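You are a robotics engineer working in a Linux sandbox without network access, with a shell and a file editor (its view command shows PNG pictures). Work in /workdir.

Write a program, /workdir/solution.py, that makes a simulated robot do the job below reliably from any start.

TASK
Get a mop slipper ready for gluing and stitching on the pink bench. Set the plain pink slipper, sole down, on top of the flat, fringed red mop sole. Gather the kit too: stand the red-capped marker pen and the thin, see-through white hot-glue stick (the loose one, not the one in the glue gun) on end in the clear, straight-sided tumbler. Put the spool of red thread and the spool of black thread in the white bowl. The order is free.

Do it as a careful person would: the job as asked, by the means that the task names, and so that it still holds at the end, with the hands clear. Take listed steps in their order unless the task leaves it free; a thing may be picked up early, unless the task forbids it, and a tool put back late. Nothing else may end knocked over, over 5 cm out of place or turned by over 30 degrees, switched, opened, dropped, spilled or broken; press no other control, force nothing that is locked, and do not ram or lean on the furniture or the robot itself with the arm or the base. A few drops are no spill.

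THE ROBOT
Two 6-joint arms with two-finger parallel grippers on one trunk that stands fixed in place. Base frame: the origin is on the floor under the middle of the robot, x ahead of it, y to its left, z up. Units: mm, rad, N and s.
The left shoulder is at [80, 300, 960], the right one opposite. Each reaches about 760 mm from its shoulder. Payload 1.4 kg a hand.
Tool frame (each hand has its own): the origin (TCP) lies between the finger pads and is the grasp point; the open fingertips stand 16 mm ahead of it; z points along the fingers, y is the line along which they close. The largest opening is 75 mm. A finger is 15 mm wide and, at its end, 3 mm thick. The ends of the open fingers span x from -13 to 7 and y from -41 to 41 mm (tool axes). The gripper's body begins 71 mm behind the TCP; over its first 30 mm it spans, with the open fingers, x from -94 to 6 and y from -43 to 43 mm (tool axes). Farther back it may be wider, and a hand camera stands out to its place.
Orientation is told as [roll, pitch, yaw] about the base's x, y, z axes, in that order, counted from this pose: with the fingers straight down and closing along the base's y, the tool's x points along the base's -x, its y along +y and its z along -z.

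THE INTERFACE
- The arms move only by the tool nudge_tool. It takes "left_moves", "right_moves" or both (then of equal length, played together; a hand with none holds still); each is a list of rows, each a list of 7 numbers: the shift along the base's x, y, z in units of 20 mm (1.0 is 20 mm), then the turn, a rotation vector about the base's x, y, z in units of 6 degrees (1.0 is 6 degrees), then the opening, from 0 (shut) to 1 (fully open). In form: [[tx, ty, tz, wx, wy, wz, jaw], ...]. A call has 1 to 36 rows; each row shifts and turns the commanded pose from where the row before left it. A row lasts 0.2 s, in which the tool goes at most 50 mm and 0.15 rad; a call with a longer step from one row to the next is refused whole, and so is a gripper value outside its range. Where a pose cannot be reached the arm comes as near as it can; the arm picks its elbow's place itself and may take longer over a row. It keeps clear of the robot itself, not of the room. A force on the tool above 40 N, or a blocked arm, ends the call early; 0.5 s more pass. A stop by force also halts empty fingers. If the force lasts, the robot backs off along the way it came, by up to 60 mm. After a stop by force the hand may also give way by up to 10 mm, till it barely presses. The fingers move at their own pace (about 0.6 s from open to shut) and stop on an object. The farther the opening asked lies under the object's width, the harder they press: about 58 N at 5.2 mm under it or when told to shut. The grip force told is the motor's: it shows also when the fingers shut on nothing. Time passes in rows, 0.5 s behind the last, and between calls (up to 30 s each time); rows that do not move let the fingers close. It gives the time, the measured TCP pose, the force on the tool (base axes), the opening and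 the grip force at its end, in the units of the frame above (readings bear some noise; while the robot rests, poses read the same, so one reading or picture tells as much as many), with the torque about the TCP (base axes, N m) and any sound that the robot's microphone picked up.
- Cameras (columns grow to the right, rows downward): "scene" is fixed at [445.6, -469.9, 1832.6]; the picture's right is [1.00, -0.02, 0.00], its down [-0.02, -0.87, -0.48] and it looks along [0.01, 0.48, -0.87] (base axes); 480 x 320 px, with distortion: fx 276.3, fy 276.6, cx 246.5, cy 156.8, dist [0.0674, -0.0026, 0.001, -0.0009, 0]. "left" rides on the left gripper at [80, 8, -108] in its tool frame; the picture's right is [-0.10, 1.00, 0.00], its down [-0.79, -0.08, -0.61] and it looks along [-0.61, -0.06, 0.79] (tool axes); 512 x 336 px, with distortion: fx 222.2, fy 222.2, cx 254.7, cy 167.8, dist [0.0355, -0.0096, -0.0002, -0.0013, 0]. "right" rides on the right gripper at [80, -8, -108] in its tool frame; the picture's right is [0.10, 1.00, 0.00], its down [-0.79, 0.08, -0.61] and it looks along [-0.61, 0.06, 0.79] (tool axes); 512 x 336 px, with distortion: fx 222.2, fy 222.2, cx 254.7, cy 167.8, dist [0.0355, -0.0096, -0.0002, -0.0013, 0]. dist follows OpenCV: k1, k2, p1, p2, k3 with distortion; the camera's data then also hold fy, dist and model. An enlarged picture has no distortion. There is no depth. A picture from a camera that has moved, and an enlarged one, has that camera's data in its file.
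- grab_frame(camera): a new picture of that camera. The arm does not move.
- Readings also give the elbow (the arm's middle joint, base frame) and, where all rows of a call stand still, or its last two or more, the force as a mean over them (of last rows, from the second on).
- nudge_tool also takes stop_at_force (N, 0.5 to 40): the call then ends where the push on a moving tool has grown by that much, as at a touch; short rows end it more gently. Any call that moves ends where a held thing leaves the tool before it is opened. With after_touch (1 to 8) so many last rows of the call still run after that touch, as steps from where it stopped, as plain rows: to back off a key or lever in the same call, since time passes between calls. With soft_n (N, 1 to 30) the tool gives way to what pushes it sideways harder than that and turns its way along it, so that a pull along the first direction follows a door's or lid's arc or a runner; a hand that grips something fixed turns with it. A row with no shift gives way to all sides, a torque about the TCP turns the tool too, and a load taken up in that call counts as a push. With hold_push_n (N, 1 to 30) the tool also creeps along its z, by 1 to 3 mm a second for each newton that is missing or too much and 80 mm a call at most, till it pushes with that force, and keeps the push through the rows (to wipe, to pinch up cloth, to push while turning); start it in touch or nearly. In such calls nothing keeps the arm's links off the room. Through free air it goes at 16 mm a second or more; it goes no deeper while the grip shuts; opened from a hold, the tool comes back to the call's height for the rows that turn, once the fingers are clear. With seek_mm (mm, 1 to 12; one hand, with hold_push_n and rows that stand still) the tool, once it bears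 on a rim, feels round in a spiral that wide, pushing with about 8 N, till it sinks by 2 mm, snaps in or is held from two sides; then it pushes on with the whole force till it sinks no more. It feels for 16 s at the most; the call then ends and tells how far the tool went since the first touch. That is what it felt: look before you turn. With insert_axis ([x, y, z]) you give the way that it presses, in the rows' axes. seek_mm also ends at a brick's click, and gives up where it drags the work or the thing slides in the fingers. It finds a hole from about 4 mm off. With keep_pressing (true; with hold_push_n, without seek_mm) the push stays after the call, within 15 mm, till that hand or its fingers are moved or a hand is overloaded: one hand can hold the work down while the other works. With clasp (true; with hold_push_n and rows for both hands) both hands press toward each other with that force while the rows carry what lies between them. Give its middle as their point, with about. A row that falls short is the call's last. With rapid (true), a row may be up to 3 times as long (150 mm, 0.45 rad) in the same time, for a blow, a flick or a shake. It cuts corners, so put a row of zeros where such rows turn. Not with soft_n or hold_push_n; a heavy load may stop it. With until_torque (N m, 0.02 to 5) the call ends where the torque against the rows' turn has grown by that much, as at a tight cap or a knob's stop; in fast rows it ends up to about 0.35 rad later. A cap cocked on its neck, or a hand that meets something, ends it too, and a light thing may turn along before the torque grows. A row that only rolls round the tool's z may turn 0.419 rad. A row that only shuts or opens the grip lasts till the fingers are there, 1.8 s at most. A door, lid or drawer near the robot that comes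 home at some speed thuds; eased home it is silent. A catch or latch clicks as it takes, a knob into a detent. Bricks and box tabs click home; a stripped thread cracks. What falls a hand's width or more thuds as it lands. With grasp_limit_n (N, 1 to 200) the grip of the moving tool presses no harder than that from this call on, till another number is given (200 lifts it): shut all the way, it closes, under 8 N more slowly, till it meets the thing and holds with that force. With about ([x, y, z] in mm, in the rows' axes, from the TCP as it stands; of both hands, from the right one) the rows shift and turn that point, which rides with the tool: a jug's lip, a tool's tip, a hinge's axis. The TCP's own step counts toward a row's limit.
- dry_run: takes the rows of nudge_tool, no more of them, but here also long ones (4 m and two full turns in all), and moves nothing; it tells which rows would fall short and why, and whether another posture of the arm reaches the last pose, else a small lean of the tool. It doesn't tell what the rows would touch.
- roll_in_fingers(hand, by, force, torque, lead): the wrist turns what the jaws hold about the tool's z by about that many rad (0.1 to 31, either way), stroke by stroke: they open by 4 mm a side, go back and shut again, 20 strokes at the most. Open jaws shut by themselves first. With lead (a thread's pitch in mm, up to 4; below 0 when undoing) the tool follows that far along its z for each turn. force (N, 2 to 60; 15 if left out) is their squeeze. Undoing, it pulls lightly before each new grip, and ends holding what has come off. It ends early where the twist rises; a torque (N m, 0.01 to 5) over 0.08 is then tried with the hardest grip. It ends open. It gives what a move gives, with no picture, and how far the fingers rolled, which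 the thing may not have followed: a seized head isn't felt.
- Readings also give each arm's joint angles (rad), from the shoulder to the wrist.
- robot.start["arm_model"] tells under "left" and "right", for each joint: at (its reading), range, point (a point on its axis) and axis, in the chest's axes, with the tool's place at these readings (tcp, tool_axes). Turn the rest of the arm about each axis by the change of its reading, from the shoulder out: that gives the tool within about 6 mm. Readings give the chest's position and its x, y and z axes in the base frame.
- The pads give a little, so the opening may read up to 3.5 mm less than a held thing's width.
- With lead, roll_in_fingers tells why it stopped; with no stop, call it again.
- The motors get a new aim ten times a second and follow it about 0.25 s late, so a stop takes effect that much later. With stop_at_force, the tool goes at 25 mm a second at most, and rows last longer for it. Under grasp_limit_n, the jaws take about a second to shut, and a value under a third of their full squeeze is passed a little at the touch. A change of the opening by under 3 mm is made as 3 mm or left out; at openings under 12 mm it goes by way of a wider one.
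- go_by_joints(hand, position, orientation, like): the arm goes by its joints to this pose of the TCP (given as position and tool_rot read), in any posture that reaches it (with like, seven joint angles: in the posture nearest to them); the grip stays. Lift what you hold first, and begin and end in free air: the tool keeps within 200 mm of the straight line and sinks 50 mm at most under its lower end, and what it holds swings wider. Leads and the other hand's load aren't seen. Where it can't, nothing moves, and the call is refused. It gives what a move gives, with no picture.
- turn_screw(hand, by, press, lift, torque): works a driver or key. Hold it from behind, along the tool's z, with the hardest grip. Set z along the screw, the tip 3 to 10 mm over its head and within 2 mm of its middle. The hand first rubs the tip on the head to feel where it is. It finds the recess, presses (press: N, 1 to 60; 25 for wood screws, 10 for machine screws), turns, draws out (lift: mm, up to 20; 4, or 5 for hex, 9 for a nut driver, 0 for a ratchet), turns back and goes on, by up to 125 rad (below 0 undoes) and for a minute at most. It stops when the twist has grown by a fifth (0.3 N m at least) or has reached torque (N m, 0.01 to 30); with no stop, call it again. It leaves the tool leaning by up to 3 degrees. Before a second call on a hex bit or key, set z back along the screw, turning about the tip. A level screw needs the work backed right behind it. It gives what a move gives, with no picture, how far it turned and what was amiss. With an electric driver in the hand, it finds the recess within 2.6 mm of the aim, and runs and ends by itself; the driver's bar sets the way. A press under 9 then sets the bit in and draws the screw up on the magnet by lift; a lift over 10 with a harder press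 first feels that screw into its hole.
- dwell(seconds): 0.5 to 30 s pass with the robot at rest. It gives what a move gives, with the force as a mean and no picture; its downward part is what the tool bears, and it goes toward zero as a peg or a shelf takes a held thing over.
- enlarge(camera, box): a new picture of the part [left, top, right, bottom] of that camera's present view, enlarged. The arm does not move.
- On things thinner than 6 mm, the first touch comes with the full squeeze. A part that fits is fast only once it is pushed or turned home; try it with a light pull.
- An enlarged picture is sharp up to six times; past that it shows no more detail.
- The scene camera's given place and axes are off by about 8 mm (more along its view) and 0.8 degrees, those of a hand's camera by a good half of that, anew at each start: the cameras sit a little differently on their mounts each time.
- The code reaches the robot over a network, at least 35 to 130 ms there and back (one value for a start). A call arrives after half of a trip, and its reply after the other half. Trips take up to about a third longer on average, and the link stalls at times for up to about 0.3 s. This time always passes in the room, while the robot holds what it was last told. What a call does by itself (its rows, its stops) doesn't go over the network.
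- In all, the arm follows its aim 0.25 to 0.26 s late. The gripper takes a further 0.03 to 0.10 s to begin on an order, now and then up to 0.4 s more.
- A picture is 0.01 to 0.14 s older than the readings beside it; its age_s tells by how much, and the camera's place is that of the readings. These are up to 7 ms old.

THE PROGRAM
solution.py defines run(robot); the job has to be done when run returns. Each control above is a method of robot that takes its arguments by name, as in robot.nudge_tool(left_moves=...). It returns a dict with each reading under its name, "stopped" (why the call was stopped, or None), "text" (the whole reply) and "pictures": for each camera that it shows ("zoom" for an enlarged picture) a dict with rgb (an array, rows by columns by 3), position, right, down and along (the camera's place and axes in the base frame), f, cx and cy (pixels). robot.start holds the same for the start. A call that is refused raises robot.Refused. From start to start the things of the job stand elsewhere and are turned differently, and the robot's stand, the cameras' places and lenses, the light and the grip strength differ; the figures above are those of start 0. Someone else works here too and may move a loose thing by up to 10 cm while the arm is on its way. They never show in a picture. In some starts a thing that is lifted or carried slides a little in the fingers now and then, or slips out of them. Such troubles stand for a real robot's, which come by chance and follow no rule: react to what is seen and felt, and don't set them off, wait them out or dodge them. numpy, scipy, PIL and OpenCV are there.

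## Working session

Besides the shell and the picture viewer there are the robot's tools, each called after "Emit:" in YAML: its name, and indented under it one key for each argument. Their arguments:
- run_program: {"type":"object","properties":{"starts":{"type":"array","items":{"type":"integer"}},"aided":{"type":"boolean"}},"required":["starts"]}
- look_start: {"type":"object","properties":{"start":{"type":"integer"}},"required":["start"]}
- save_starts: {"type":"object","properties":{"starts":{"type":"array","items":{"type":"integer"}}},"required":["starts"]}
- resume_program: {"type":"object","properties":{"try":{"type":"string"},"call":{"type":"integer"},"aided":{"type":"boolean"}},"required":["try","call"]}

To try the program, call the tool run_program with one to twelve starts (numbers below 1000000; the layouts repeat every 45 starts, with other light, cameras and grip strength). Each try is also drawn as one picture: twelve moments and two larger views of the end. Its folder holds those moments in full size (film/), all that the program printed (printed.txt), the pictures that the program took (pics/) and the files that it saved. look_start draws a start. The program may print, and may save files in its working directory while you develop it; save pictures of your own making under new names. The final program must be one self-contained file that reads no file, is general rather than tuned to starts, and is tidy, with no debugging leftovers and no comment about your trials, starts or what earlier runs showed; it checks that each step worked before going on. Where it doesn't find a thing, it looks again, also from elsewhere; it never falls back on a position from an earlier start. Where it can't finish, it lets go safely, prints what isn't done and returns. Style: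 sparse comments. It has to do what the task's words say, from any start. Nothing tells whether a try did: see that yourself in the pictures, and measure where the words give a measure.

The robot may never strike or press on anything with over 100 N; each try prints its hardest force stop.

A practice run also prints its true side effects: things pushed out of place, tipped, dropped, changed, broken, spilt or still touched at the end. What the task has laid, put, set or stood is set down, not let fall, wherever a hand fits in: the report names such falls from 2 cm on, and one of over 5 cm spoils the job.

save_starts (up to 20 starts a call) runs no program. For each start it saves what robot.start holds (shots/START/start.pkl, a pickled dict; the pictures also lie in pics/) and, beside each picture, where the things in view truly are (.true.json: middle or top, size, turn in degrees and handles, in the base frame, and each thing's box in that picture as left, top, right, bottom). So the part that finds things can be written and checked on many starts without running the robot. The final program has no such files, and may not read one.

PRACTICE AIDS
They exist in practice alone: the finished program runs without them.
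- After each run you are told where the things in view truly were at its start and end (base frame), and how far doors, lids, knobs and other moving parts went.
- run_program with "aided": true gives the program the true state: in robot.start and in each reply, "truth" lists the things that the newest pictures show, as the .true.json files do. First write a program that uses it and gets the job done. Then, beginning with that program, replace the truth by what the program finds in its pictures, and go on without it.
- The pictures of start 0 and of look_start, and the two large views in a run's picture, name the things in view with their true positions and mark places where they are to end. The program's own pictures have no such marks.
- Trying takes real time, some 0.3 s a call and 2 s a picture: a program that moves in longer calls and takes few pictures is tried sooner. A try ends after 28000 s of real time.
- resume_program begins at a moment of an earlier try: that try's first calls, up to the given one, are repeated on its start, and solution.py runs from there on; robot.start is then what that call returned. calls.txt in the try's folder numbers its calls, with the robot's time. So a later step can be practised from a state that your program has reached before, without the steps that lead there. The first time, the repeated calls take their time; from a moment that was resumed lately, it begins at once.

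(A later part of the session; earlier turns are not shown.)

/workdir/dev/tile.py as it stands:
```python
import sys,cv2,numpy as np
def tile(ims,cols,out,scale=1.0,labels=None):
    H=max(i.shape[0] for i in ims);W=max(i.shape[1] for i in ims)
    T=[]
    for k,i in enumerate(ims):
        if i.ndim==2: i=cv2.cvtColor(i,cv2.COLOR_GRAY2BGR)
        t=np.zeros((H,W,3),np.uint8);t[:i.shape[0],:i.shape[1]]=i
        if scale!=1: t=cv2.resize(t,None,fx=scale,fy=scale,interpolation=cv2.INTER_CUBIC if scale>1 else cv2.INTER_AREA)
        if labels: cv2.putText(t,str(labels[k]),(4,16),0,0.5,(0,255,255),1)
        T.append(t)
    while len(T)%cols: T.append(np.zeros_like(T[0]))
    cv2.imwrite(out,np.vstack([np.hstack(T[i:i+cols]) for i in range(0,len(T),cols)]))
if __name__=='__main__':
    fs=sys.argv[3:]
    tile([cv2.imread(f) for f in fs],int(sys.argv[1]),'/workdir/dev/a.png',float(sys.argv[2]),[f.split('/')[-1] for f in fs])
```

Emit:
run_program:
  starts: [0,2,3,4,5,6,8,13]
  aided: true

```text
start 0: the program ran to its end; ended at 53 s after 63 calls; force stops 0; side effects: none; picture: runs/006_start0/film.png
truly, at the start (base frame, mm): thread spool middle [632.0, -146.0, 821.0], turned -132.0 degrees; white bowl middle [646.0, 20.0, 831.0], turned -93.0 degrees; thread spool middle [533.0, -158.0, 821.0], turned 48.0 degrees; glue stick middle [495.0, -76.0, 803.0], turned 118.0 degrees; tumbler middle [589.0, -334.0, 855.0], turned -174.0 degrees; marker pen middle [501.0, -317.0, 809.0], turned -83.0 degrees; right-foot plain slipper middle [562.0, 221.0, 834.0], turned -9.0 degrees; mop sole middle [599.0, 494.0, 808.0], turned 83.0 degrees; craft drawer middle [670.0, 300.0, 673.0], slid to 0.0 (shut 0.0, open 340.0); mending drawer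 middle [670.0, -233.0, 673.0], slid to 0.0 (shut 0.0, open 340.0)
truly, at the end (base frame, mm): thread spool middle [632.0, -146.0, 821.0], turned -132.0 degrees; white bowl middle [646.0, 20.0, 831.0], turned -93.0 degrees; thread spool middle [533.0, -158.0, 821.0], turned 48.0 degrees; glue stick middle [495.0, -76.0, 803.0], turned 118.0 degrees; tumbler middle [589.0, -334.0, 855.0], turned -174.0 degrees; marker pen middle [501.0, -317.0, 809.0], turned -83.0 degrees; right-foot plain slipper middle [562.0, 221.0, 834.0], turned -9.0 degrees; mop sole middle [599.0, 494.0, 808.0], turned 83.0 degrees; craft drawer middle [670.0, 300.0, 673.0], slid to 0.0 (shut 0.0, open 340.0)
truly, parts that move: craft drawer slides from 0 (shut) to 340 (open) mm: 0 at the start, 0 to 0 on the way, 0 at the end; mending drawer slides from 0 (shut) to 340 (open) mm: 0 at the start, 0 to 0 on the way, 0 at the end; glue gun trigger slides from 0 (shut) to 14 (open) mm: -0 at the start, -0 to -0 on the way, -0 at the end
0.92 0.11] F [0.7, -0.6, -1.2] 0.0 None None
jaw left t 9.6 err [-0.6  0.1 -4.4] [ 0.23  0.69 -0.  ] F [-1.5, 0.7, -1.1] 75.1 None None
jaw right t 9.6 err [-0.9  0.7 -4.1] [-0.    0.8   0.23] F [2.3, 0.9, -1.2] 75.1 None None
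park left t 11.3 err [ 1.2 -0.8 -1.2] [ 0.23  0.57 -0.  ] F [2.6, 0.4, 0.4] 75.1 None
park right t 11.3 err [ 1.5  0.2 -0.9] [-0.    0.29  0.17] F [1.8, 0.2, 0.7] 75.1 None
pose left t 15.7 err [ 0.4 -3.3  1.9] [ 0.08 -0.32 -0.48] F [-5.9, -1.4, -2.4] 75.1 None
pose right t 15.7 err [ 1.  -1.4 -0.1] [-0.43  0.53 -0.52] F [5.6, 0.0, 2.1] 75.1 None
pose left t 18.8 err [ 2.   1.1 -3. ] [0.41 0.37 0.57] F [4.2, 1.2, 0.5] 75.1 None
pose right t 18.8 err [-1.2 -1.4  1.6] [ 0.46 -0.22  0.24] F [-4.0, -1.4, -2.2] 75.1 None
pose left t 22.1 err [ 0.4  3.9 -2.9] [0.61 0.66 0.31] F [4.3, -2.4, 2.0] 75.1 None
pose right t 22.1 err [-0.1  3.3 -1.2] [0.35 0.88 0.05] F [3.0, 1.5, 1.2] 75.1 None
pose left t 24.4 err [ 2.  -1.8 -3. ] [ 0.17  0.16 -0.13] F [3.9, -0.3, 1.7] 75.1 None
pose right t 24.4 err [-1.2 -3.   0.6] [-0.38 -0.39 -0.06] F [-3.6, -1.9, -2.1] 75.1 None
pose left t 26.8 err [-0.6 -0.2  2.9] [-0.15 -0.5   0.01] F [-5.3, 1.1, -2.2] 75.1 None
pose right t 26.8 err [-3.7 -0.6  1.6] [ 0.31  0.36 -0.36] F [-6.0, -2.1, -3.0] 75.1 None
pose left t 29.5 err [ 0.4 -1.1  6.2] [ 0.24 -0.81 -0.06] F [-1.7, -0.3, -0.1] 75.1 None
pose right t 29.5 err [-0.7  1.  -0.6] [-0.29  0.42  0.18] F [2.6, 1.9, 1.2] 75.1 None
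pose left t 32.7 err [-1.4  2.2  2.4] [-0.26 -0.47  0.54] F [-7.3, 1.3, -2.9] 75.1 None
pose right t 32.7 err [-2.3 -0.3  1. ] [-0.58  0.28  0.15] F [-4.5, 0.5, -2.1] 75.1 None
pose left t 37.4 err [ 0.   0.3 -0.1] [ 0.29  0.46 -0.13] F [1.9, 1.0, 1.6] 75.1 None
pose right t 37.4 err [ 0.   0.  -2.5] [ 0.13  0.51 -0.36] F [2.5, 0.1, 0.7] 75.1 None
pose left t 40.9 err [-3.4  1.7 -1.1] [-0.29  0.19  0.1 ] F [-3.7, 1.2, -1.3] 75.1 None
pose right t 40.9 err [-2.4 -1.6  2.8] [-0.19 -0.01  0.09] F [-4.6, -1.1, -0.6] 75.1 None
pose left t 45.3 err [-2.3 -0.2 -0.3] [ 0.13 -0.47  0.17] F [-4.6, 0.1, -0.9] 75.1 None
pose right t 45.3 err [-0.4  4.2  1.7] [ 0.13 -0.3   0.28] F [0.7, 0.8, 0.9] 75.1 None
pose left t 49.6 err [-0.1 -1.  -0.1] [-0.02  0.48 -0.38] F [2.3, -1.3, 2.1] 75.1 None
pose right t 49.6 err [ 2.4 -1.8 -1.5] [-0.35  0.51  0.15] F [4.4, 0.6, 1.2] 75.1 None
pose left t 53.1 err [-0.5 -0.1  2.3] [ 0.52 -0.47 -0.32] F [-4.7, -0.8, -2.0] 75.1 None
pose right t 53.1 err [0.1 1.2 2.7] [ 0.13 -0.31 -0.12] F [-5.9, 1.9, -1.6] 75.1 None

start 2: the program ran to its end; ended at 43 s after 63 calls; force stops 0; side effects: none; picture: runs/006_start2/film.png
truly, at the start (base frame, mm): thread spool middle [647.0, -151.0, 821.0], turned 23.0 degrees; white bowl middle [590.0, -20.0, 831.0], turned 0.0 degrees; thread spool middle [580.0, -171.0, 821.0], turned 176.0 degrees; glue stick middle [540.0, -160.0, 803.0], turned 90.0 degrees; tumbler middle [653.0, -289.0, 855.0], turned -131.0 degrees; marker pen middle [617.0, -415.0, 809.0], turned 145.0 degrees; right-foot plain slipper middle [647.0, 135.0, 834.0], turned 175.0 degrees; mop sole middle [687.0, 431.0, 808.0], turned 4.0 degrees; mending drawer middle [720.0, -283.0, 673.0], slid to 0.0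 (shut 0.0, open 340.0); craft drawer middle [720.0, 250.0, 673.0], slid to 0.0 (shut 0.0, open 340.0)
truly, at the end (base frame, mm): thread spool middle [647.0, -151.0, 821.0], turned 23.0 degrees; white bowl middle [590.0, -20.0, 831.0], turned 0.0 degrees; thread spool middle [580.0, -171.0, 821.0], turned 176.0 degrees; glue stick middle [540.0, -160.0, 803.0], turned 90.0 degrees; tumbler middle [691.0, -329.0, 855.0], turned -128.0 degrees; marker pen middle [617.0, -415.0, 809.0], turned 145.0 degrees; right-foot plain slipper middle [647.0, 135.0, 834.0], turned 175.0 degrees; mop sole middle [687.0, 431.0, 808.0], turned 4.0 degrees; craft drawer middle [720.0, 250.0, 673.0], slid to 0.0 (shut 0.0, open 340.0); mending drawer middle [720.0, -283.0, 673.0], slid to 0.0 (shut 0.0, open 340.0)
truly, parts that move: mending drawer slides from 0 (shut) to 340 (open) mm: 0 at the start, 0 to 0 on the way, 0 at the end; craft drawer slides from 0 (shut) to 340 (open) mm: 0 at the start, 0 to 0 on the way, 0 at the end; glue gun trigger slides from 0 (shut) to 14 (open) mm: -0 at the start, -0 to -0 on the way, -0 at the end
.29] F [-0.4, 0.0, -1.9] 0.0 None None
jaw left t 9.1 err [-1.5 -1.1 -3.1] [ 0.17  0.69 -0.12] F [1.3, -0.1, -1.5] 74.7 None None
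jaw right t 9.1 err [-0.4  0.1 -4.1] [-0.17  0.57  0.12] F [-1.5, 0.2, -1.1] 75.0 None None
park left t 10.6 err [ 2.1 -1.   0.2] [ 0.23  0.17 -0.23] F [3.5, 0.9, 2.6] 74.7 None
park right t 10.6 err [1.9 0.3 0.7] [-0.11  0.29  0.11] F [3.6, 0.0, 2.0] 75.0 None
pose left t 14.2 err [-3.3 -0.4 -0.2] [-0.17  0.44 -0.43] F [-5.4, 1.2, -1.9] 74.7 None
pose right t 14.2 err [-1.  -0.7  2.2] [ 0.41 -0.18  0.28] F [0.3, -0.3, 0.2] 75.0 None
pose left t 17.2 err [-0.9  2.2  2. ] [ 0.21 -0.22  0.73] F [-2.8, 1.0, -1.8] 74.7 None
pose right t 17.2 err [ 0.3 -0.  -1. ] [ 0.43  0.51 -0.34] F [2.5, 0.9, 1.8] 75.0 None
pose left t 20.1 err [-1.   1.4  2.6] [-0.31 -0.28  0.79] F [-6.2, 0.4, -2.7] 74.7 None
pose right t 20.1 err [-1.2  0.4  2.6] [-0.06 -0.67 -0.23] F [-4.9, -0.2, -2.0] 75.0 None
pose left t 22.4 err [ 1.6  0.4 -3.5] [-0.21  0.42  0.16] F [3.8, -0.5, 1.4] 74.7 None
pose right t 22.4 err [-1.4  2.8  2.4] [ 0.34 -0.4   0.31] F [-5.0, -0.7, -1.2] 75.0 None
pose left t 25.0 err [ 0.3  0.1 -1.2] [0.31 0.98 0.43] F [3.9, -0.8, 1.8] 74.7 None
pose right t 25.0 err [-1.2  2.   5.1] [ 0.04 -0.5   0.57] F [-3.7, -0.4, -0.7] 75.0 None
pose left t 27.1 err [-3.7  1.6  0.9] [-0.1   0.23 -0.13] F [-3.4, 1.7, -0.7] 74.7 None
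pose right t 27.1 err [ 1.4  0.9 -2.5] [-0.64 -0.05  0.23] F [-0.3, 0.8, -1.5] 75.0 None
pose left t 29.1 err [ 0.9  0.5 -1.2] [-0.02 -0.23  0.29] F [-1.9, -0.8, 0.1] 74.7 None
pose right t 29.1 err [-2.7  0.9  2. ] [-0.15 -0.   -0.14] F [-3.2, 1.6, -1.4] 75.0 None
pose left t 32.2 err [ 0.1 -2.7  3.1] [-0.22 -1.02 -0.82] F [-1.8, -0.7, -0.8] 74.7 None
pose right t 32.2 err [ 0.7 -0.2 -2.5] [0.14 0.11 0.08] F [3.9, -1.0, 0.9] 75.0 None
pose left t 34.9 err [ 1.1  2.9 -1.3] [0.17 0.2  0.53] F [5.8, 0.8, 1.4] 74.7 None
pose right t 34.9 err [-0.8 -2.1  2.9] [-0.43 -0.43 -0.13] F [-3.8, 0.3, -1.0] 75.0 None
pose left t 37.7 err [-0.9  0.4  1.5] [ 0.05 -0.12  0.48] F [-5.9, 0.8, -1.6] 74.7 None
pose right t 37.7 err [ 3.2  0.5 -1.3] [ 0.28 -0.07  0.36] F [3.8, -0.4, 2.1] 75.0 None
pose left t 40.0 err [ 0.   0.6 -3.4] [-0.07  0.79  0.04] F [6.2, -0.4, 2.4] 74.7 None
pose right t 40.0 err [-1.9  0.1  4.9] [-0.43 -0.27 -0.2 ] F [-6.5, 0.6, -0.9] 75.0 None
pose left t 43.2 err [-0.4 -0.3  3.5] [ 0.1  -0.35  0.43] F [-7.4, -1.1, -3.6] 74.7 None
pose right t 43.2 err [ 0.3  1.3 -4.9] [ 0.31  0.87 -0.18] F [3.7, 1.9, 2.2] 75.0 None

start 3: the program ran to its end; ended at 54 s after 63 calls; force stops 0; side effects: none; picture: runs/006_start3/film.png
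truly, at the start (base frame, mm): thread spool middle [672.0, -73.0, 821.0], turned -13.0 degrees; white bowl middle [518.0, 38.0, 831.0], turned 170.0 degrees; thread spool middle [521.0, -202.0, 821.0], turned 106.0 degrees; glue stick middle [603.0, -177.0, 803.0], turned 108.0 degrees; tumbler middle [686.0, -191.0, 855.0], turned -34.0 degrees; marker pen middle [529.0, -299.0, 809.0], turned -28.0 degrees; right-foot plain slipper middle [577.0, 202.0, 834.0], turned -178.0 degrees; mop sole middle [617.0, 423.0, 808.0], turned 31.0 degrees; craft drawer middle [670.0, 300.0, 673.0], slid to 0.0 (shut 0.0, open 340.0); mending drawer middle [670.0, -233.0, 673.0], slid to 0.0 (shut 0.0, open 340.0)
truly, at the end (base frame, mm): thread spool middle [672.0, -73.0, 821.0], turned -13.0 degrees; white bowl middle [518.0, 38.0, 831.0], turned 170.0 degrees; thread spool middle [521.0, -202.0, 821.0], turned 106.0 degrees; glue stick middle [603.0, -177.0, 803.0], turned 108.0 degrees; tumbler middle [686.0, -191.0, 855.0], turned -34.0 degrees; marker pen middle [529.0, -299.0, 809.0], turned -28.0 degrees; right-foot plain slipper middle [577.0, 202.0, 834.0], turned -178.0 degrees; mop sole middle [617.0, 423.0, 808.0], turned 31.0 degrees; craft drawer middle [670.0, 300.0, 673.0], slid to 0.0 (shut 0.0, open 340.0); mending drawer middle [670.0, -233.0, 673.0], slid to 0.0 (shut 0.0, open 340.0)
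truly, parts that move: craft drawer slides from 0 (shut) to 340 (open) mm: 0 at the start, 0 to 0 on the way, 0 at the end; mending drawer slides from 0 (shut) to 340 (open) mm: 0 at the start, 0 to 0 on the way, 0 at the end; glue gun trigger slides from 0 (shut) to 14 (open) mm: -0 at the start, -0 to -0 on the way, -0 at the end
3] F [1.4, 0.2, -0.7] 0.0 None None
jaw left t 9.6 err [-0.5  0.4 -4.2] [-0.23  0.52  0.  ] F [-1.3, -1.3, -1.5] 75.0 None None
jaw right t 9.6 err [ 1.5 -1.1 -3.8] [-0.06  0.63 -0.11] F [1.2, 0.2, -2.3] 75.0 None None
park left t 11.2 err [ 1.  -0.8 -0.6] [-0.23 -0.17 -0.11] F [2.9, 0.4, 1.1] 75.0 None
park right t 11.2 err [ 1.   1.3 -1.4] [-0.11  0.52  0.  ] F [2.5, -0.7, 1.5] 75.0 None
pose left t 15.6 err [-3.  -0.6  2.9] [-0.   -0.04 -0.02] F [-6.8, -1.5, -2.5] 75.0 None
pose right t 15.6 err [ 0.5 -1.8  3. ] [ 0.13 -0.21  0.09] F [3.4, 0.0, 1.6] 75.0 None
pose left t 18.4 err [ 0.5  0.2 -1.5] [-0.36  0.47 -0.33] F [3.4, 0.9, 0.8] 75.0 None
pose right t 18.4 err [ 0.6 -0.6 -2.4] [-0.04  0.6  -0.3 ] F [4.4, 0.8, 2.2] 75.0 None
pose left t 21.4 err [-2.   2.1  3.2] [ 0.46 -0.51  0.1 ] F [-0.5, 0.9, 0.8] 75.0 None
pose right t 21.4 err [0.2 3.  2.1] [ 0.2  -0.22  0.14] F [-3.7, 1.4, -1.8] 75.0 None
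pose left t 24.4 err [ 0.3  0.3 -2.3] [0.08 0.45 0.11] F [-2.3, -1.0, -1.4] 75.0 None
pose right t 24.4 err [ 1.5 -2.1 -2.5] [-0.43  0.54 -0.06] F [2.7, -0.9, 1.8] 75.0 None
pose left t 26.5 err [-1.  -1.1  2.6] [-0.22 -0.15 -0.13] F [-3.0, -0.1, -0.8] 75.0 None
pose right t 26.5 err [ 0.6 -3.   0.9] [ 0.02 -0.47 -0.92] F [-3.7, -1.6, -3.3] 75.0 None
pose left t 29.0 err [ 3.7 -2.  -0.7] [-0.17  0.23 -0.16] F [2.9, -0.1, 3.1] 75.0 None
pose right t 29.0 err [-0.5 -1.7 -0.7] [-0.16  0.73  0.25] F [1.9, 0.1, 0.7] 75.0 None
pose left t 33.0 err [-0.7  1.5  2.5] [-0.06 -0.19  0.65] F [-5.1, 1.4, -2.8] 75.0 None
pose right t 33.0 err [ 0.3 -3.4  2.1] [ 0.18 -0.44 -0.44] F [-6.3, -2.5, -2.8] 75.0 None
pose left t 35.6 err [ 2.4  0.1 -2.1] [ 0.11  0.54 -0.11] F [3.8, -0.8, 1.2] 75.0 None
pose right t 35.6 err [ 1.7  2.2 -5.7] [ 0.35 -0.12  0.56] F [4.4, 0.3, 2.0] 75.0 None
pose left t 39.7 err [ 0.8 -0.  -0.9] [ 0.41  0.38 -0.46] F [3.2, -0.4, 2.1] 75.0 None
pose right t 39.7 err [ 0.9 -1.4  1.1] [ 0.66 -0.5  -0.64] F [-3.0, -2.1, -0.8] 75.0 None
pose left t 43.7 err [-1.6  0.3 -0.9] [-0.49 -0.06  0.41] F [-2.3, 1.8, -1.9] 75.0 None
pose right t 43.7 err [-0.9  0.8 -5. ] [-0.32  0.89  0.25] F [3.8, -0.3, 0.3] 75.0 None
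pose left t 49.0 err [ 0.2 -0.6 -2. ] [ 0.22  0.39 -0.43] F [3.2, -0.1, 2.0] 75.0 None
pose right t 49.0 err [-0.7  1.7  1.1] [ 0.29 -0.5   0.69] F [-5.7, -1.0, -1.4] 75.0 None
pose left t 53.4 err [-0.3 -0.5  0.9] [-0.22 -0.4   0.26] F [-10.2, 0.8, -4.4] 75.0 None
pose right t 53.4 err [ 2.1 -2.9 -0.9] [-0.27  0.83 -0.65] F [3.5, 0.3, 2.1] 75.0 None

start 4: the program ran to its end; ended at 49 s after 63 calls; force stops 0; side effects: none; picture: runs/006_start4/film.png
truly, at the start (base frame, mm): thread spool middle [767.0, -121.0, 821.0], turned 149.0 degrees; white bowl middle [630.0, 0.0, 831.0], turned 166.0 degrees; thread spool middle [560.0, -135.0, 821.0], turned -133.0 degrees; glue stick middle [504.0, -206.0, 803.0], turned 180.0 degrees; tumbler middle [638.0, -196.0, 855.0], turned 169.0 degrees; marker pen middle [645.0, -320.0, 809.0], turned 0.0 degrees; right-foot plain slipper middle [600.0, 161.0, 834.0], turned 0.0 degrees; mop sole middle [637.0, 417.0, 808.0], turned -170.0 degrees; mending drawer middle [670.0, -283.0, 673.0], slid to 0.0 (shut 0.0, open 340.0); craft drawer middle [670.0, 250.0, 673.0], slid to 0.0 (shut 0.0, open 340.0)
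truly, at the end (base frame, mm): thread spool middle [767.0, -121.0, 821.0], turned 149.0 degrees; white bowl middle [630.0, 0.0, 831.0], turned 166.0 degrees; thread spool middle [560.0, -135.0, 821.0], turned -133.0 degrees; glue stick middle [504.0, -206.0, 803.0], turned 180.0 degrees; tumbler middle [638.0, -196.0, 855.0], turned 169.0 degrees; marker pen middle [645.0, -320.0, 809.0], turned 0.0 degrees; right-foot plain slipper middle [600.0, 161.0, 834.0], turned 0.0 degrees; mop sole middle [637.0, 417.0, 808.0], turned -170.0 degrees; mending drawer middle [670.0, -283.0, 673.0], slid to 0.0 (shut 0.0, open 340.0); craft drawer middle [670.0, 250.0, 673.0], slid to 0.0 (shut 0.0, open 340.0)
truly, parts that move: mending drawer slides from 0 (shut) to 340 (open) mm: 0 at the start, 0 to 0 on the way, 0 at the end; craft drawer slides from 0 (shut) to 340 (open) mm: 0 at the start, 0 to 0 on the way, 0 at the end; glue gun trigger slides from 0 (shut) to 14 (open) mm: -0 at the start, -0 to -0 on the way, -0 at the end
[-0.17  0.8  -0.11] F [-1.6, -0.2, -2.2] 0.0 None None
jaw left t 9.2 err [ 0.1  1.4 -4.6] [ 0.17  0.69 -0.12] F [1.6, -0.3, -1.4] 75.0 None None
jaw right t 9.2 err [-0.8 -1.9 -2.7] [-0.23  0.69 -0.17] F [-0.7, 0.5, 0.1] 75.0 None None
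park left t 10.8 err [-0.3  1.1  0.5] [ 0.23  0.4  -0.23] F [4.0, 0.5, 1.5] 75.0 None
park right t 10.8 err [ 3.6 -2.4  1.4] [-0.11  0.57 -0.29] F [2.9, -0.6, 1.2] 75.0 None
pose left t 14.5 err [-2.1 -1.6  4.2] [0.06 0.12 0.14] F [-6.8, 0.1, -2.9] 75.0 None
pose right t 14.5 err [-3.8  0.9  1.1] [-0.06  0.49  0.48] F [-4.4, 1.0, -1.4] 75.0 None
pose left t 17.2 err [1.4 0.7 1.4] [-0.41  0.12  0.  ] F [5.1, 1.1, 1.3] 75.0 None
pose right t 17.2 err [ 2.6 -1.7 -0.9] [-0.58  0.02  0.16] F [3.9, -0.2, 1.1] 75.0 None
pose left t 20.2 err [ 0.6 -1.2  5. ] [-0.13 -0.49 -0.38] F [-2.7, -0.9, 0.0] 75.0 None
pose right t 20.2 err [-2.7 -2.9  1.6] [-0.26 -0.18 -0.31] F [-5.4, -1.5, -2.9] 75.0 None
pose left t 23.1 err [ 0.3  2.4 -2.8] [0.01 0.94 0.73] F [4.3, 1.5, 1.7] 75.0 None
pose right t 23.1 err [3.3 1.5 3.5] [ 0.26 -1.1   0.73] F [-7.7, 0.0, -2.6] 75.0 None
pose left t 26.1 err [-2.2 -2.7  0.6] [-0.1  -0.01 -0.61] F [-4.2, 0.0, -1.5] 75.0 None
pose right t 26.1 err [ 1.3 -0.7 -3. ] [-0.17  0.68 -0.4 ] F [6.2, 1.5, 2.3] 75.0 None
pose left t 28.5 err [2.8 0.5 5.6] [ 0.04 -0.96  0.69] F [2.6, 0.4, 2.6] 75.0 None
pose right t 28.5 err [-1.8 -0.  -0.5] [-0.38  0.5   0.42] F [3.8, 0.8, 0.8] 75.0 None
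pose left t 31.5 err [-1.1  0.9 -3.5] [ 0.31  0.24 -0.13] F [-2.7, 1.3, -1.5] 75.0 None
pose right t 31.5 err [-1.   3.1  2.5] [ 0.5  -0.29  0.16] F [-3.3, 1.2, -1.2] 75.0 None
pose left t 35.0 err [-0.5  0.9 -0.7] [0.08 0.56 0.5 ] F [6.4, -0.9, 1.9] 75.0 None
pose right t 35.0 err [-1.7  0.   2. ] [ 0.55 -0.2  -0.1 ] F [-6.6, -2.2, -2.7] 75.0 None
pose left t 37.8 err [-0.8 -2.1  0.2] [-0.22 -0.47 -0.63] F [-4.5, 1.1, -1.6] 75.0 None
pose right t 37.8 err [-1.2 -1.   0.4] [0.15 0.5  0.33] F [1.3, -0.8, 0.6] 75.0 None
pose left t 41.0 err [ 0.1 -1.8 -1.9] [-0.37  0.6  -0.04] F [4.6, -0.9, 1.3] 75.0 None
pose right t 41.0 err [ 0.8 -2.  -1.7] [-0.13  0.29 -0.3 ] F [4.6, 2.2, 0.7] 75.0 None
pose left t 45.7 err [-3.   3.2 -1.3] [-0.03  0.37  0.11] F [-4.8, 1.8, -0.8] 75.0 None
pose right t 45.7 err [-0.4 -1.5 -3.1] [-0.64  0.72  0.37] F [2.7, -0.2, -0.1] 75.0 None
pose left t 48.9 err [-2.1  0.3  1.2] [-0.05 -0.5   0.11] F [-4.0, 0.0, -2.4] 75.0 None
pose right t 48.9 err [-3.6  0.1 -7.3] [ 0.27  1.48 -0.23] F [0.3, -0.1, -1.5] 75.0 None

start 5: the program ran to its end; ended at 55 s after 63 calls; force stops 0; side effects: none; picture: runs/006_start5/film.png
truly, at the start (base frame, mm): thread spool middle [754.0, -139.0, 821.0], turned 37.0 degrees; white bowl middle [597.0, -22.0, 831.0], turned 89.0 degrees; thread spool middle [635.0, -253.0, 821.0], turned 178.0 degrees; glue stick middle [490.0, -116.0, 803.0], turned 1.0 degrees; tumbler middle [732.0, -218.0, 855.0], turned -83.0 degrees; marker pen middle [502.0, -349.0, 809.0], turned 5.0 degrees; right-foot plain slipper middle [557.0, 144.0, 834.0], turned -1.0 degrees; mop sole middle [752.0, 342.0, 808.0], turned -170.0 degrees; mending drawer middle [670.0, -283.0, 673.0], slid to 0.0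 (shut 0.0, open 340.0); craft drawer middle [670.0, 250.0, 673.0], slid to 0.0 (shut 0.0, open 340.0)
truly, at the end (base frame, mm): thread spool middle [754.0, -139.0, 821.0], turned 37.0 degrees; white bowl middle [597.0, -22.0, 831.0], turned 89.0 degrees; thread spool middle [635.0, -253.0, 821.0], turned 178.0 degrees; glue stick middle [490.0, -116.0, 803.0], turned 1.0 degrees; tumbler middle [732.0, -218.0, 855.0], turned -83.0 degrees; marker pen middle [502.0, -349.0, 809.0], turned 5.0 degrees; right-foot plain slipper middle [557.0, 144.0, 834.0], turned -1.0 degrees; mop sole middle [752.0, 342.0, 808.0], turned -170.0 degrees; craft drawer middle [670.0, 250.0, 673.0], slid to 0.0 (shut 0.0, open 340.0)
truly, parts that move: mending drawer slides from 0 (shut) to 340 (open) mm: 0 at the start, 0 to 0 on the way, 0 at the end; craft drawer slides from 0 (shut) to 340 (open) mm: 0 at the start, 0 to 0 on the way, 0 at the end; glue gun trigger slides from 0 (shut) to 14 (open) mm: -0 at the start, -0 to -0 on the way, -0 at the end; loaded glue stick slides from 0 (shut) to 80 (open) mm: 0 at the start, 0 to 0 on the way, 0 at the end
9  0.69  0.17] F [2.4, 0.3, -0.3] 0.0 None None
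jaw left t 9.9 err [ 1.3  0.7 -4.4] [ 0.12  0.52 -0.12] F [1.7, 0.2, -0.5] 74.7 None None
jaw right t 9.9 err [-2.3  0.7 -4.9] [-0.12  0.63  0.23] F [1.2, 1.1, -0.7] 75.1 None None
park left t 11.6 err [ 2.   0.2 -2. ] [ 0.06  0.29 -0.  ] F [3.1, -0.2, 1.5] 74.7 None
park right t 11.6 err [-1.7 -1.  -1. ] [-0.23  0.29 -0.11] F [3.0, 0.8, 1.9] 75.1 None
pose left t 16.4 err [-4.1  0.3  1.6] [-0.01  0.2  -0.17] F [-4.5, 2.4, -1.8] 74.7 None
pose right t 16.4 err [-3.8  1.9 -1.3] [0.27 0.33 0.64] F [-3.4, 0.9, -1.7] 75.1 None
pose left t 18.9 err [ 4.3 -2.2 -0.4] [ 0.3  -0.04  0.28] F [3.5, -0.9, 1.2] 74.7 None
pose right t 18.9 err [-3.7 -1.1 -0.3] [-0.06  0.39 -0.03] F [-2.2, -1.3, -0.7] 75.1 None
pose left t 22.3 err [-0.6 -0.7  1.3] [ 0.23 -0.31 -0.47] F [-6.1, -0.9, -4.2] 74.7 None
pose right t 22.3 err [0.5 0.2 3.5] [-0.26 -0.6  -0.16] F [-14.2, 1.3, -5.1] 75.1 None
pose left t 25.8 err [ 2.   0.4 -2.1] [-0.1   0.12 -0.26] F [3.4, 0.9, 1.5] 74.7 None
pose right t 25.8 err [ 1.5 -2.4 -5. ] [-0.29  0.63 -0.91] F [3.7, 0.5, 1.2] 75.1 None
pose left t 29.1 err [-0.5 -0.1 -0.7] [0.11 0.31 0.31] F [3.1, -0.7, 3.1] 74.7 None
pose right t 29.1 err [-1.2 -0.1  1.3] [-0.38 -0.57  0.65] F [-5.4, -1.0, -2.4] 75.1 None
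pose left t 31.8 err [-2.2  0.7 -0.1] [ 0.01 -0.29  0.63] F [-5.2, 0.5, -2.6] 74.7 None
pose right t 31.8 err [-0.1  1.3  3.6] [-0.31 -0.33 -0.18] F [0.9, 1.2, 0.8] 75.1 None
pose left t 35.4 err [ 3.2  0.6 -0.3] [-0.16  0.24 -0.34] F [4.3, 0.5, 0.8] 74.7 None
pose right t 35.4 err [ 1.4 -0.1 -0.5] [0.02 0.45 0.19] F [4.4, 0.4, 2.4] 75.1 None
pose left t 39.7 err [-1.2  1.2  0.3] [-0.34 -0.16  0.72] F [-3.8, 1.0, -1.7] 74.7 None
pose right t 39.7 err [-0.6  1.   2.4] [-0.23 -0.62 -0.3 ] F [-2.9, -0.3, -0.3] 75.1 None
pose left t 45.8 err [-0.3  0.3 -4.2] [ 0.35  0.64 -0.36] F [3.8, 0.0, 1.2] 74.7 None
pose right t 45.8 err [ 0.9  3.  -3.3] [-0.07  0.66  0.54] F [1.9, -0.2, -0.8] 75.1 None
pose left t 49.4 err [-0.6 -0.2 -3.9] [-0.45  0.41  0.47] F [-3.3, 0.8, -1.5] 74.7 None
pose right t 49.4 err [-0.8  0.7  0.5] [-0.42  0.05 -0.07] F [-3.0, 0.9, -2.5] 75.1 None
pose left t 51.9 err [-0.3 -2.3 -0.7] [-0.03  0.69 -0.61] F [2.6, -0.9, 2.0] 74.7 None
pose right t 51.9 err [ 1.3 -2.7  4.4] [-0.46 -0.53  0.39] F [0.7, -1.0, 1.9] 75.1 None
pose left t 54.8 err [ 2.   2.4 -5.1] [0.61 0.34 0.04] F [0.5, 1.0, -1.2] 74.7 None
pose right t 54.8 err [ 0.2 -0.3  2.4] [ 0.25 -0.45  0.29] F [-6.3, 0.1, -2.3] 75.1 None

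start 6: the program ran to its end; ended at 54 s after 63 calls; force stops 0; side effects: none; picture: runs/006_start6/film.png
truly, at the start (base frame, mm): thread spool middle [630.0, -121.0, 821.0], turned -5.0 degrees; white bowl middle [541.0, 14.0, 831.0], turned 4.0 degrees; thread spool middle [568.0, -236.0, 821.0], turned -34.0 degrees; glue stick middle [521.0, -183.0, 803.0], turned 14.0 degrees; tumbler middle [673.0, -217.0, 855.0], turned -143.0 degrees; marker pen middle [611.0, -368.0, 809.0], turned -76.0 degrees; right-foot plain slipper middle [600.0, 161.0, 834.0], turned 0.0 degrees; mop sole middle [713.0, 373.0, 808.0], turned 0.0 degrees; mending drawer middle [670.0, -283.0, 673.0], slid to 0.0 (shut 0.0, open 340.0); craft drawer middle [670.0, 250.0, 673.0], slid to 0.0 (shut 0.0, open 340.0)
truly, at the end (base frame, mm): thread spool middle [630.0, -121.0, 821.0], turned -5.0 degrees; white bowl middle [541.0, 14.0, 831.0], turned 4.0 degrees; thread spool middle [568.0, -236.0, 821.0], turned -34.0 degrees; glue stick middle [521.0, -183.0, 803.0], turned 14.0 degrees; tumbler middle [673.0, -217.0, 855.0], turned -143.0 degrees; marker pen middle [611.0, -368.0, 809.0], turned -76.0 degrees; right-foot plain slipper middle [600.0, 161.0, 834.0], turned 0.0 degrees; mop sole middle [713.0, 373.0, 808.0], turned 0.0 degrees; mending drawer middle [670.0, -283.0, 673.0], slid to 0.0 (shut 0.0, open 340.0); craft drawer middle [670.0, 250.0, 673.0], slid to 0.0 (shut 0.0, open 340.0)
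truly, parts that move: mending drawer slides from 0 (shut) to 340 (open) mm: 0 at the start, 0 to 0 on the way, 0 at the end; craft drawer slides from 0 (shut) to 340 (open) mm: 0 at the start, 0 to 0 on the way, 0 at the end; glue gun trigger slides from 0 (shut) to 14 (open) mm: -0 at the start, -0 to -0 on the way, -0 at the end
.17  0.69  0.  ] F [-0.4, -0.4, -1.4] 0.0 None None
jaw left t 9.2 err [ 1.6  1.2 -3.8] [ 0.11  0.8  -0.  ] F [-0.8, 0.7, -1.5] 74.6 None None
jaw right t 9.2 err [-2.5 -2.  -3.2] [-0.17  0.69  0.  ] F [-0.5, -0.5, -1.4] 74.5 None None
park left t 10.8 err [ 2.9  0.5 -0.3] [ 0.11  0.52 -0.  ] F [4.9, 1.3, 2.3] 74.6 None
park right t 10.8 err [ 3.2 -2.1 -0.2] [-0.17  0.4  -0.23] F [2.8, 0.6, 2.2] 74.5 None
pose left t 15.3 err [-2.9  4.5  1.3] [0.67 0.21 0.35] F [-5.5, 1.5, -2.1] 74.6 None
pose right t 15.3 err [-2.  -2.7  3.8] [0.11 0.25 0.26] F [-4.6, -1.9, -1.8] 74.5 None
pose left t 18.4 err [-0.4 -0.3  0.5] [-0.35  0.46  0.08] F [3.6, -0.5, 1.5] 74.6 None
pose right t 18.4 err [ 0.8 -1.   0.8] [-0.33  0.5  -0.13] F [3.4, 0.9, 1.4] 74.5 None
pose left t 21.4 err [-1.3  2.5  1.7] [-0.13 -0.19 -0.25] F [-5.5, 2.4, -2.1] 74.6 None
pose right t 21.4 err [ 1.4 -3.1  1.7] [ 0.22 -0.31 -0.46] F [-5.2, -2.9, -1.8] 74.5 None
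pose left t 24.0 err [ 4.7 -2.1  1.7] [-0.5  -0.45 -0.11] F [3.9, -0.1, 1.2] 74.6 None
pose right t 24.0 err [-0.1  2.  -1.3] [0.11 0.55 0.49] F [2.8, 1.6, 0.3] 74.5 None
pose left t 26.5 err [-1.4  3.3  1.4] [ 0.19 -0.24 -0.23] F [-4.6, 1.4, -3.2] 74.6 None
pose right t 26.5 err [-3.9  0.5  0.7] [-0.31  0.46 -0.29] F [-3.9, -0.5, -0.8] 74.5 None
pose left t 29.7 err [0.5 2.3 4.5] [-0.34 -0.22  0.48] F [1.3, 0.7, 1.2] 74.6 None
pose right t 29.7 err [-0.7  3.7  1.5] [-0.02 -0.2   0.08] F [-4.1, 1.0, -1.1] 74.5 None
pose left t 33.7 err [ 2.1  2.2 -3.1] [0.06 0.66 0.31] F [2.6, -1.3, 0.5] 74.6 None
pose right t 33.7 err [ 0.6 -2.1 -3.3] [-0.42  0.7  -0.4 ] F [0.9, -1.0, 0.0] 74.5 None
pose left t 36.8 err [-1.3  0.9  0.3] [ 0.36 -0.4  -0.63] F [-5.2, 0.7, -3.0] 74.6 None
pose right t 36.8 err [-0.8 -2.4  2.9] [ 0.16 -0.12 -0.48] F [-5.4, -1.4, -1.3] 74.5 None
pose left t 40.2 err [ 0.5  1.7 -0.8] [0.17 0.79 0.33] F [3.5, -1.1, 1.7] 74.6 None
pose right t 40.2 err [ 0.6  2.6 -1.1] [ 0.27  0.62 -0.01] F [3.5, 0.7, 2.4] 74.5 None
pose left t 45.0 err [ 1.4 -0.3 -2.4] [ 0.4   0.42 -0.26] F [2.9, -1.5, 1.0] 74.6 None
pose right t 45.0 err [ 2.1 -1.6  3.7] [-0.03 -0.87  0.01] F [0.0, -1.2, 0.6] 74.5 None
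pose left t 48.9 err [ 0.5 -0.5  0.8] [-0.37 -0.42 -0.32] F [-3.7, -1.9, -2.0] 74.6 None
pose right t 48.9 err [-0.2 -0.2  3.9] [ 0.55 -0.5  -0.27] F [-2.7, -2.1, -1.3] 74.5 None
pose left t 53.5 err [ 0.2  2.1 -2.1] [0.11 0.78 0.61] F [3.9, 0.1, 2.2] 74.6 None
pose right t 53.5 err [ 1.8  0.2 -0.9] [-0.41  0.76  0.11] F [3.7, -0.7, 1.3] 74.5 None

start 8: the program ran to its end; ended at 50 s after 63 calls; force stops 0; side effects: none; picture: runs/006_start8/film.png
truly, at the start (base frame, mm): thread spool middle [739.0, -226.0, 821.0], turned 150.0 degrees; white bowl middle [540.0, -20.0, 831.0], turned 0.0 degrees; thread spool middle [645.0, -236.0, 821.0], turned 137.0 degrees; glue stick middle [490.0, -160.0, 803.0], turned 90.0 degrees; tumbler middle [680.0, -367.0, 855.0], turned -96.0 degrees; marker pen middle [523.0, -299.0, 809.0], turned 87.0 degrees; right-foot plain slipper middle [565.0, 143.0, 834.0], turned 173.0 degrees; mop sole middle [623.0, 372.0, 808.0], turned 153.0 degrees; mending drawer middle [670.0, -283.0, 673.0], slid to 0.0 (shut 0.0, open 340.0); craft drawer middle [670.0, 250.0, 673.0], slid to 0.0 (shut 0.0, open 340.0)
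truly, at the end (base frame, mm): thread spool middle [739.0, -226.0, 821.0], turned 150.0 degrees; white bowl middle [540.0, -20.0, 831.0], turned 0.0 degrees; thread spool middle [645.0, -236.0, 821.0], turned 137.0 degrees; glue stick middle [490.0, -160.0, 803.0], turned 90.0 degrees; tumbler middle [680.0, -367.0, 855.0], turned -96.0 degrees; marker pen middle [523.0, -299.0, 809.0], turned 87.0 degrees; right-foot plain slipper middle [565.0, 143.0, 834.0], turned 173.0 degrees; mop sole middle [623.0, 372.0, 808.0], turned 153.0 degrees; mending drawer middle [670.0, -283.0, 673.0], slid to 0.0 (shut 0.0, open 340.0); craft drawer middle [670.0, 250.0, 673.0], slid to 0.0 (shut 0.0, open 340.0)
truly, parts that move: mending drawer slides from 0 (shut) to 340 (open) mm: 0 at the start, 0 to 0 on the way, 0 at the end; craft drawer slides from 0 (shut) to 340 (open) mm: 0 at the start, 0 to 0 on the way, 0 at the end
0.4 ] F [0.6, 0.4, -1.4] 0.0 None None
jaw left t 8.9 err [-0.1 -0.8 -3.7] [ 0.    0.46 -0.17] F [-0.7, 0.2, -1.3] 74.7 None None
jaw right t 8.9 err [-2.   0.6 -2.3] [-0.12  0.69  0.4 ] F [-0.1, 0.2, -1.1] 74.7 None None
park left t 10.4 err [ 0.  -0.4  0.6] [ 0.    0.29 -0.11] F [2.6, -0.7, 2.0] 74.7 None
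park right t 10.4 err [ 1.5  0.6 -0.5] [-0.12  0.23  0.29] F [3.0, -0.1, 1.0] 74.7 None
pose left t 13.8 err [-2.   1.   2.1] [ 0.2  -0.15  0.62] F [-3.4, 0.3, -1.3] 74.7 None
pose right t 13.8 err [-3.7 -4.   0.3] [-0.18  0.36 -0.69] F [-3.2, -2.1, -2.2] 74.7 None
pose left t 16.9 err [ 2.5  2.  -0.7] [ 0.41  0.3  -0.16] F [3.4, 0.9, 2.4] 74.7 None
pose right t 16.9 err [-1.8  2.1  1.2] [ 0.05 -0.12  0.73] F [-3.8, -0.4, -1.4] 74.7 None
pose left t 20.5 err [-1.4 -1.5  2.2] [-0.13 -0.5  -0.39] F [-7.9, -0.5, -3.3] 74.7 None
pose right t 20.5 err [-0.3 -1.3  1.3] [ 0.01 -0.41 -0.4 ] F [-9.0, -2.7, -4.2] 74.7 None
pose left t 23.6 err [ 2.2  1.2 -2.8] [-0.04  0.49  0.71] F [6.3, 0.4, 1.2] 74.7 None
pose right t 23.6 err [ 0.5  2.2 -1.9] [0.21 0.6  0.71] F [4.6, 0.3, 1.1] 74.7 None
pose left t 25.7 err [ 0.9  0.3 -2.3] [ 0.34  0.8  -0.46] F [2.7, -0.3, 1.0] 74.7 None
pose right t 25.7 err [-1.4  2.5  0.9] [-0.38 -0.31 -0.04] F [-6.8, 2.2, -2.8] 74.7 None
pose left t 28.3 err [-0.7  0.5  2.6] [-0.25 -0.7  -0.06] F [-6.0, 2.1, -3.2] 74.7 None
pose right t 28.3 err [-0.  -1.9 -2.6] [-0.21  0.53 -0.82] F [1.5, 0.0, -0.6] 74.7 None
pose left t 31.2 err [ 3.6  1.6 -3.1] [0.07 0.21 0.73] F [4.5, -0.7, 2.3] 74.7 None
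pose right t 31.2 err [-2.9 -4.  -0.7] [-0.47  0.03 -0.17] F [-4.6, -2.4, -2.2] 74.7 None
pose left t 34.4 err [-0.1  1.3  3.6] [ 0.12 -0.18  0.05] F [-1.8, 0.9, 0.7] 74.7 None
pose right t 34.4 err [ 2.1  1.4 -2.2] [0.08 0.24 0.57] F [2.0, 0.1, -0.9] 74.7 None
pose left t 38.3 err [-2.5 -2.6  2.8] [-0.25  0.05 -0.08] F [-4.0, -0.6, -0.3] 74.7 None
pose right t 38.3 err [-0.4 -0.7 -2.5] [ 0.3   0.83 -0.63] F [3.7, -0.7, -0.1] 74.7 None
pose left t 41.6 err [ 2.5 -0.3 -1.5] [0.08 0.12 0.54] F [4.0, -1.9, 1.9] 74.7 None
pose right t 41.6 err [-1.  -0.5  0.7] [ 0.66 -0.46 -0.51] F [-6.7, -2.2, -2.5] 74.7 None
pose left t 45.5 err [2.2 0.3 3.2] [ 0.36 -0.53  0.04] F [-3.5, -1.2, -0.4] 74.7 None
pose right t 45.5 err [-0.8  0.6  0.7] [-0.41 -0.1   0.62] F [-5.8, -0.2, -2.2] 74.7 None
pose left t 49.7 err [ 0.9  0.9 -0.9] [ 0.04  0.39 -0.19] F [1.4, 0.6, -0.5] 74.7 None
pose right t 49.7 err [ 1.   0.3 -2.1] [ 0.1   0.51 -0.36] F [3.2, 1.0, 0.6] 74.7 None

start 13: the program ran to its end; ended at 53 s after 63 calls; force stops 0; side effects: none; picture: runs/006_start13/film.png
truly, at the start (base frame, mm): thread spool middle [681.0, -102.0, 821.0], turned -164.0 degrees; white bowl middle [520.0, 0.0, 831.0], turned 161.0 degrees; thread spool middle [638.0, -165.0, 821.0], turned -73.0 degrees; glue stick middle [531.0, -269.0, 803.0], turned -117.0 degrees; tumbler middle [674.0, -308.0, 855.0], turned 3.0 degrees; marker pen middle [546.0, -399.0, 809.0], turned 28.0 degrees; right-foot plain slipper middle [600.0, 161.0, 834.0], turned 0.0 degrees; mop sole middle [586.0, 398.0, 808.0], turned -159.0 degrees; mending drawer middle [670.0, -283.0, 673.0], slid to 0.0 (shut 0.0, open 340.0); craft drawer middle [670.0, 250.0, 673.0], slid to 0.0 (shut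 0.0, open 340.0)
truly, at the end (base frame, mm): thread spool middle [681.0, -102.0, 821.0], turned -164.0 degrees; white bowl middle [520.0, 0.0, 831.0], turned 161.0 degrees; thread spool middle [638.0, -165.0, 821.0], turned -73.0 degrees; glue stick middle [531.0, -269.0, 803.0], turned -117.0 degrees; tumbler middle [674.0, -308.0, 855.0], turned 3.0 degrees; marker pen middle [546.0, -399.0, 809.0], turned 28.0 degrees; right-foot plain slipper middle [600.0, 161.0, 834.0], turned 0.0 degrees; mop sole middle [586.0, 398.0, 808.0], turned -159.0 degrees; mending drawer middle [670.0, -283.0, 673.0], slid to 0.0 (shut 0.0, open 340.0); craft drawer middle [670.0, 250.0, 673.0], slid to 0.0 (shut 0.0, open 340.0); glue gun middle [929.0, -299.0, 816.0], turned 128.0 degrees; glue gun trigger middle [935.0, -306.0, 816.0], slid to -0.0 (shut 0.0, open 14.0); loaded glue stick middle [958.0, -405.0, 816.0], slid to 0.0 (shut 0.0, open 80.0)
truly, parts that move: mending drawer slides from 0 (shut) to 340 (open) mm: 0 at the start, 0 to 0 on the way, 0 at the end; craft drawer slides from 0 (shut) to 340 (open) mm: 0 at the start, 0 to 0 on the way, 0 at the end; glue gun trigger slides from 0 (shut) to 14 (open) mm: -0 at the start, -0 to -0 on the way, -0 at the end; loaded glue stick slides from 0 (shut) to 80 (open) mm: 0 at the start, 0 to 0 on the way, 0 at the end
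 [ 0.4   0.57 -0.12] F [-0.5, 0.4, -1.5] 0.0 None None
jaw left t 9.6 err [ 1.7 -2.3 -1.4] [ 0.    0.63 -0.11] F [1.4, 0.3, 0.2] 75.0 None None
jaw right t 9.6 err [-1.3 -0.2 -1.7] [ 0.29  0.63 -0.12] F [1.7, -0.7, -0.2] 74.8 None None
park left t 11.2 err [ 0.5 -1.1  0.2] [0. 0. 0.] F [2.2, -1.6, 0.9] 75.0 None
park right t 11.2 err [-1.8  1.8 -1. ] [ 0.29  0.4  -0.  ] F [2.1, -2.1, 3.1] 74.8 None
pose left t 15.4 err [-4.3 -1.9  1.1] [ 0.34  0.37 -0.47] F [-2.1, -0.5, 0.4] 75.0 None
pose right t 15.4 err [-0.5 -0.3  2. ] [-0.28 -0.48 -0.01] F [-7.2, 1.7, -3.2] 74.8 None
pose left t 18.1 err [ 0.6 -0.3  3.5] [-0.17 -0.36 -0.2 ] F [-4.7, 1.3, -2.4] 75.0 None
pose right t 18.1 err [ 0.6  1.6 -2.4] [0.34 0.91 0.35] F [4.2, -1.3, 1.4] 74.8 None
pose left t 20.8 err [ 0.5  1.3 -3.2] [0.21 0.37 0.47] F [4.1, -0.1, 1.4] 75.0 None
pose right t 20.8 err [-4.  -3.5  0.9] [-0.19 -0.01 -0.45] F [-5.5, -1.1, -2.3] 74.8 None
pose left t 24.1 err [-1.3 -1.2  2.2] [-0.37 -0.26  0.1 ] F [-6.3, 1.8, -2.7] 75.0 None
pose right t 24.1 err [ 0.2 -2.8  0.8] [ 0.1  -0.44 -0.65] F [-6.9, -2.3, -4.5] 74.8 None
pose left t 27.5 err [ 1.8  0.7 -0.6] [0.24 0.28 0.2 ] F [3.2, -1.0, 2.3] 75.0 None
pose right t 27.5 err [-1.4 -1.3  5.5] [-0.41 -0.1   0.56] F [-0.9, 0.2, 0.9] 74.8 None
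pose left t 29.9 err [-2.5  2.1 -1. ] [ 0.16  0.39 -0.24] F [-3.2, 2.2, -3.0] 75.0 None
pose right t 29.9 err [ 2.  -2.  -1.1] [ 0.26 -0.05  0.12] F [-0.1, -0.7, -0.5] 74.8 None
pose left t 33.2 err [-0.7 -3.1  1.8] [-0.21 -0.2  -0.79] F [-5.5, 0.6, -1.7] 75.0 None
pose right t 33.2 err [-3.9 -1.8  0.8] [-0.15  0.27 -0.55] F [-6.0, -2.8, -1.4] 74.8 None
pose left t 37.9 err [0.1 0.2 1.6] [-0.07 -0.26  0.35] F [-2.3, -0.6, -1.4] 75.0 None
pose right t 37.9 err [0.5 0.1 2.1] [-0.09 -0.55  0.44] F [-4.6, -1.0, -2.2] 74.8 None
pose left t 41.6 err [ 1.1 -1.1 -2.4] [0.23 0.04 0.12] F [-2.9, -0.8, -2.4] 75.0 None
pose right t 41.6 err [-0.3  2.6 -2.2] [-0.13  0.66  0.05] F [4.2, 1.1, 1.7] 74.8 None
pose left t 45.0 err [-0.8 -1.5  4.5] [ 0.71 -0.29 -0.46] F [0.9, -0.3, 1.3] 75.0 None
pose right t 45.0 err [ 0.2  2.5 -0.5] [0.22 0.37 0.57] F [3.5, 0.0, -0.4] 74.8 None
pose left t 48.3 err [ 1.4 -0.8 -2.4] [ 0.03  0.21 -0.72] F [3.7, -1.0, 1.5] 75.0 None
pose right t 48.3 err [-1.  -1.7  0.9] [ 0.05 -0.36 -0.35] F [-5.0, -1.3, -1.9] 74.8 None
pose left t 53.0 err [0.7 0.4 1.4] [ 0.   -0.5   0.53] F [-2.6, 0.3, -1.5] 75.0 None
pose right t 53.0 err [-0.1  3.1  8.2] [ 0.14 -0.7   0.92] F [-0.8, 0.5, 1.2] 74.8 None
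```

```bash
cd /workdir; cat > dev/vis0.py <<'E'
import pickle,numpy as np,cv2,sys
sys.path.insert(0,'/workdir/dev')
from tile import tile
np.set_printoptions(precision=2,suppress=True,linewidth=200)
def proj(p,X):
    R=np.array([p['right'],p['down'],p['along']]);c=(np.asarray(X,float)-p['position'])@R.T
    x=c[...,0]/c[...,2];y=c[...,1]/c[...,2]
    k1,k2,p1,p2,k3=p.get('dist',[0]*5)
    r2=x*x+y*y;d=1+k1*r2+k2*r2**2
    u=x*d+2*p1*x*y+p2*(r2+2*x*x);v=y*d+p1*(r2+2*y*y)+2*p2*x*y
    return np.stack([u*p['f']+p['cx'],v*p.get('fy',p['f'])+p['cy']],-1)
def plane(p,o,u,v,nu,nv):
    i,j=np.meshgrid(np.arange(nu)-nu/2,np.arange(nv)-nv/2)
    uv=proj(p,np.array(o)+i[...,None]*u+j[...,None]*v).astype(np.float32)
    return cv2.remap(p['rgb'],uv[...,0],uv[...,1],cv2.INTER_CUBIC)
def load(r): return pickle.load(open(f'/workdir/runs/{r}/log.pkl','rb'))
def pic(rep): return list(rep['pictures'].values())[0]
E
cat > dev/t1.py <<'E'
from vis0 import *
ims=[]
for s in (0,2,3,4,5,6,8,13):
    L=load(f'006_start{s}');T={o['name']:o for o in L[0][2]['truth']}
    for nm in ('right-foot plain slipper','mop sole'):
        p=[pic(r) for n,k,r in L if k and k['tag']==nm][0];o=T[nm];a=np.radians(o['yaw'])
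        u=np.array([np.cos(a),np.sin(a),0]);v=np.array([np.sin(a),-np.cos(a),0])
        im=plane(p,[*o['centre'][:2],815],u*.8,v*.8,480,270)[:,:,::-1].copy()
        for k in range(-150,151,50): cv2.line(im,(int(240+k/.8),0),(int(240+k/.8),8),(0,0,0))
        for k in range(-100,101,25): cv2.line(im,(0,int(135+k/.8)),(8,int(135+k/.8)),(0,0,0))
        ims.append(im)
tile(ims,4,'dev/a.png')
E
python3 dev/t1.py
```

```text
(no output)
```

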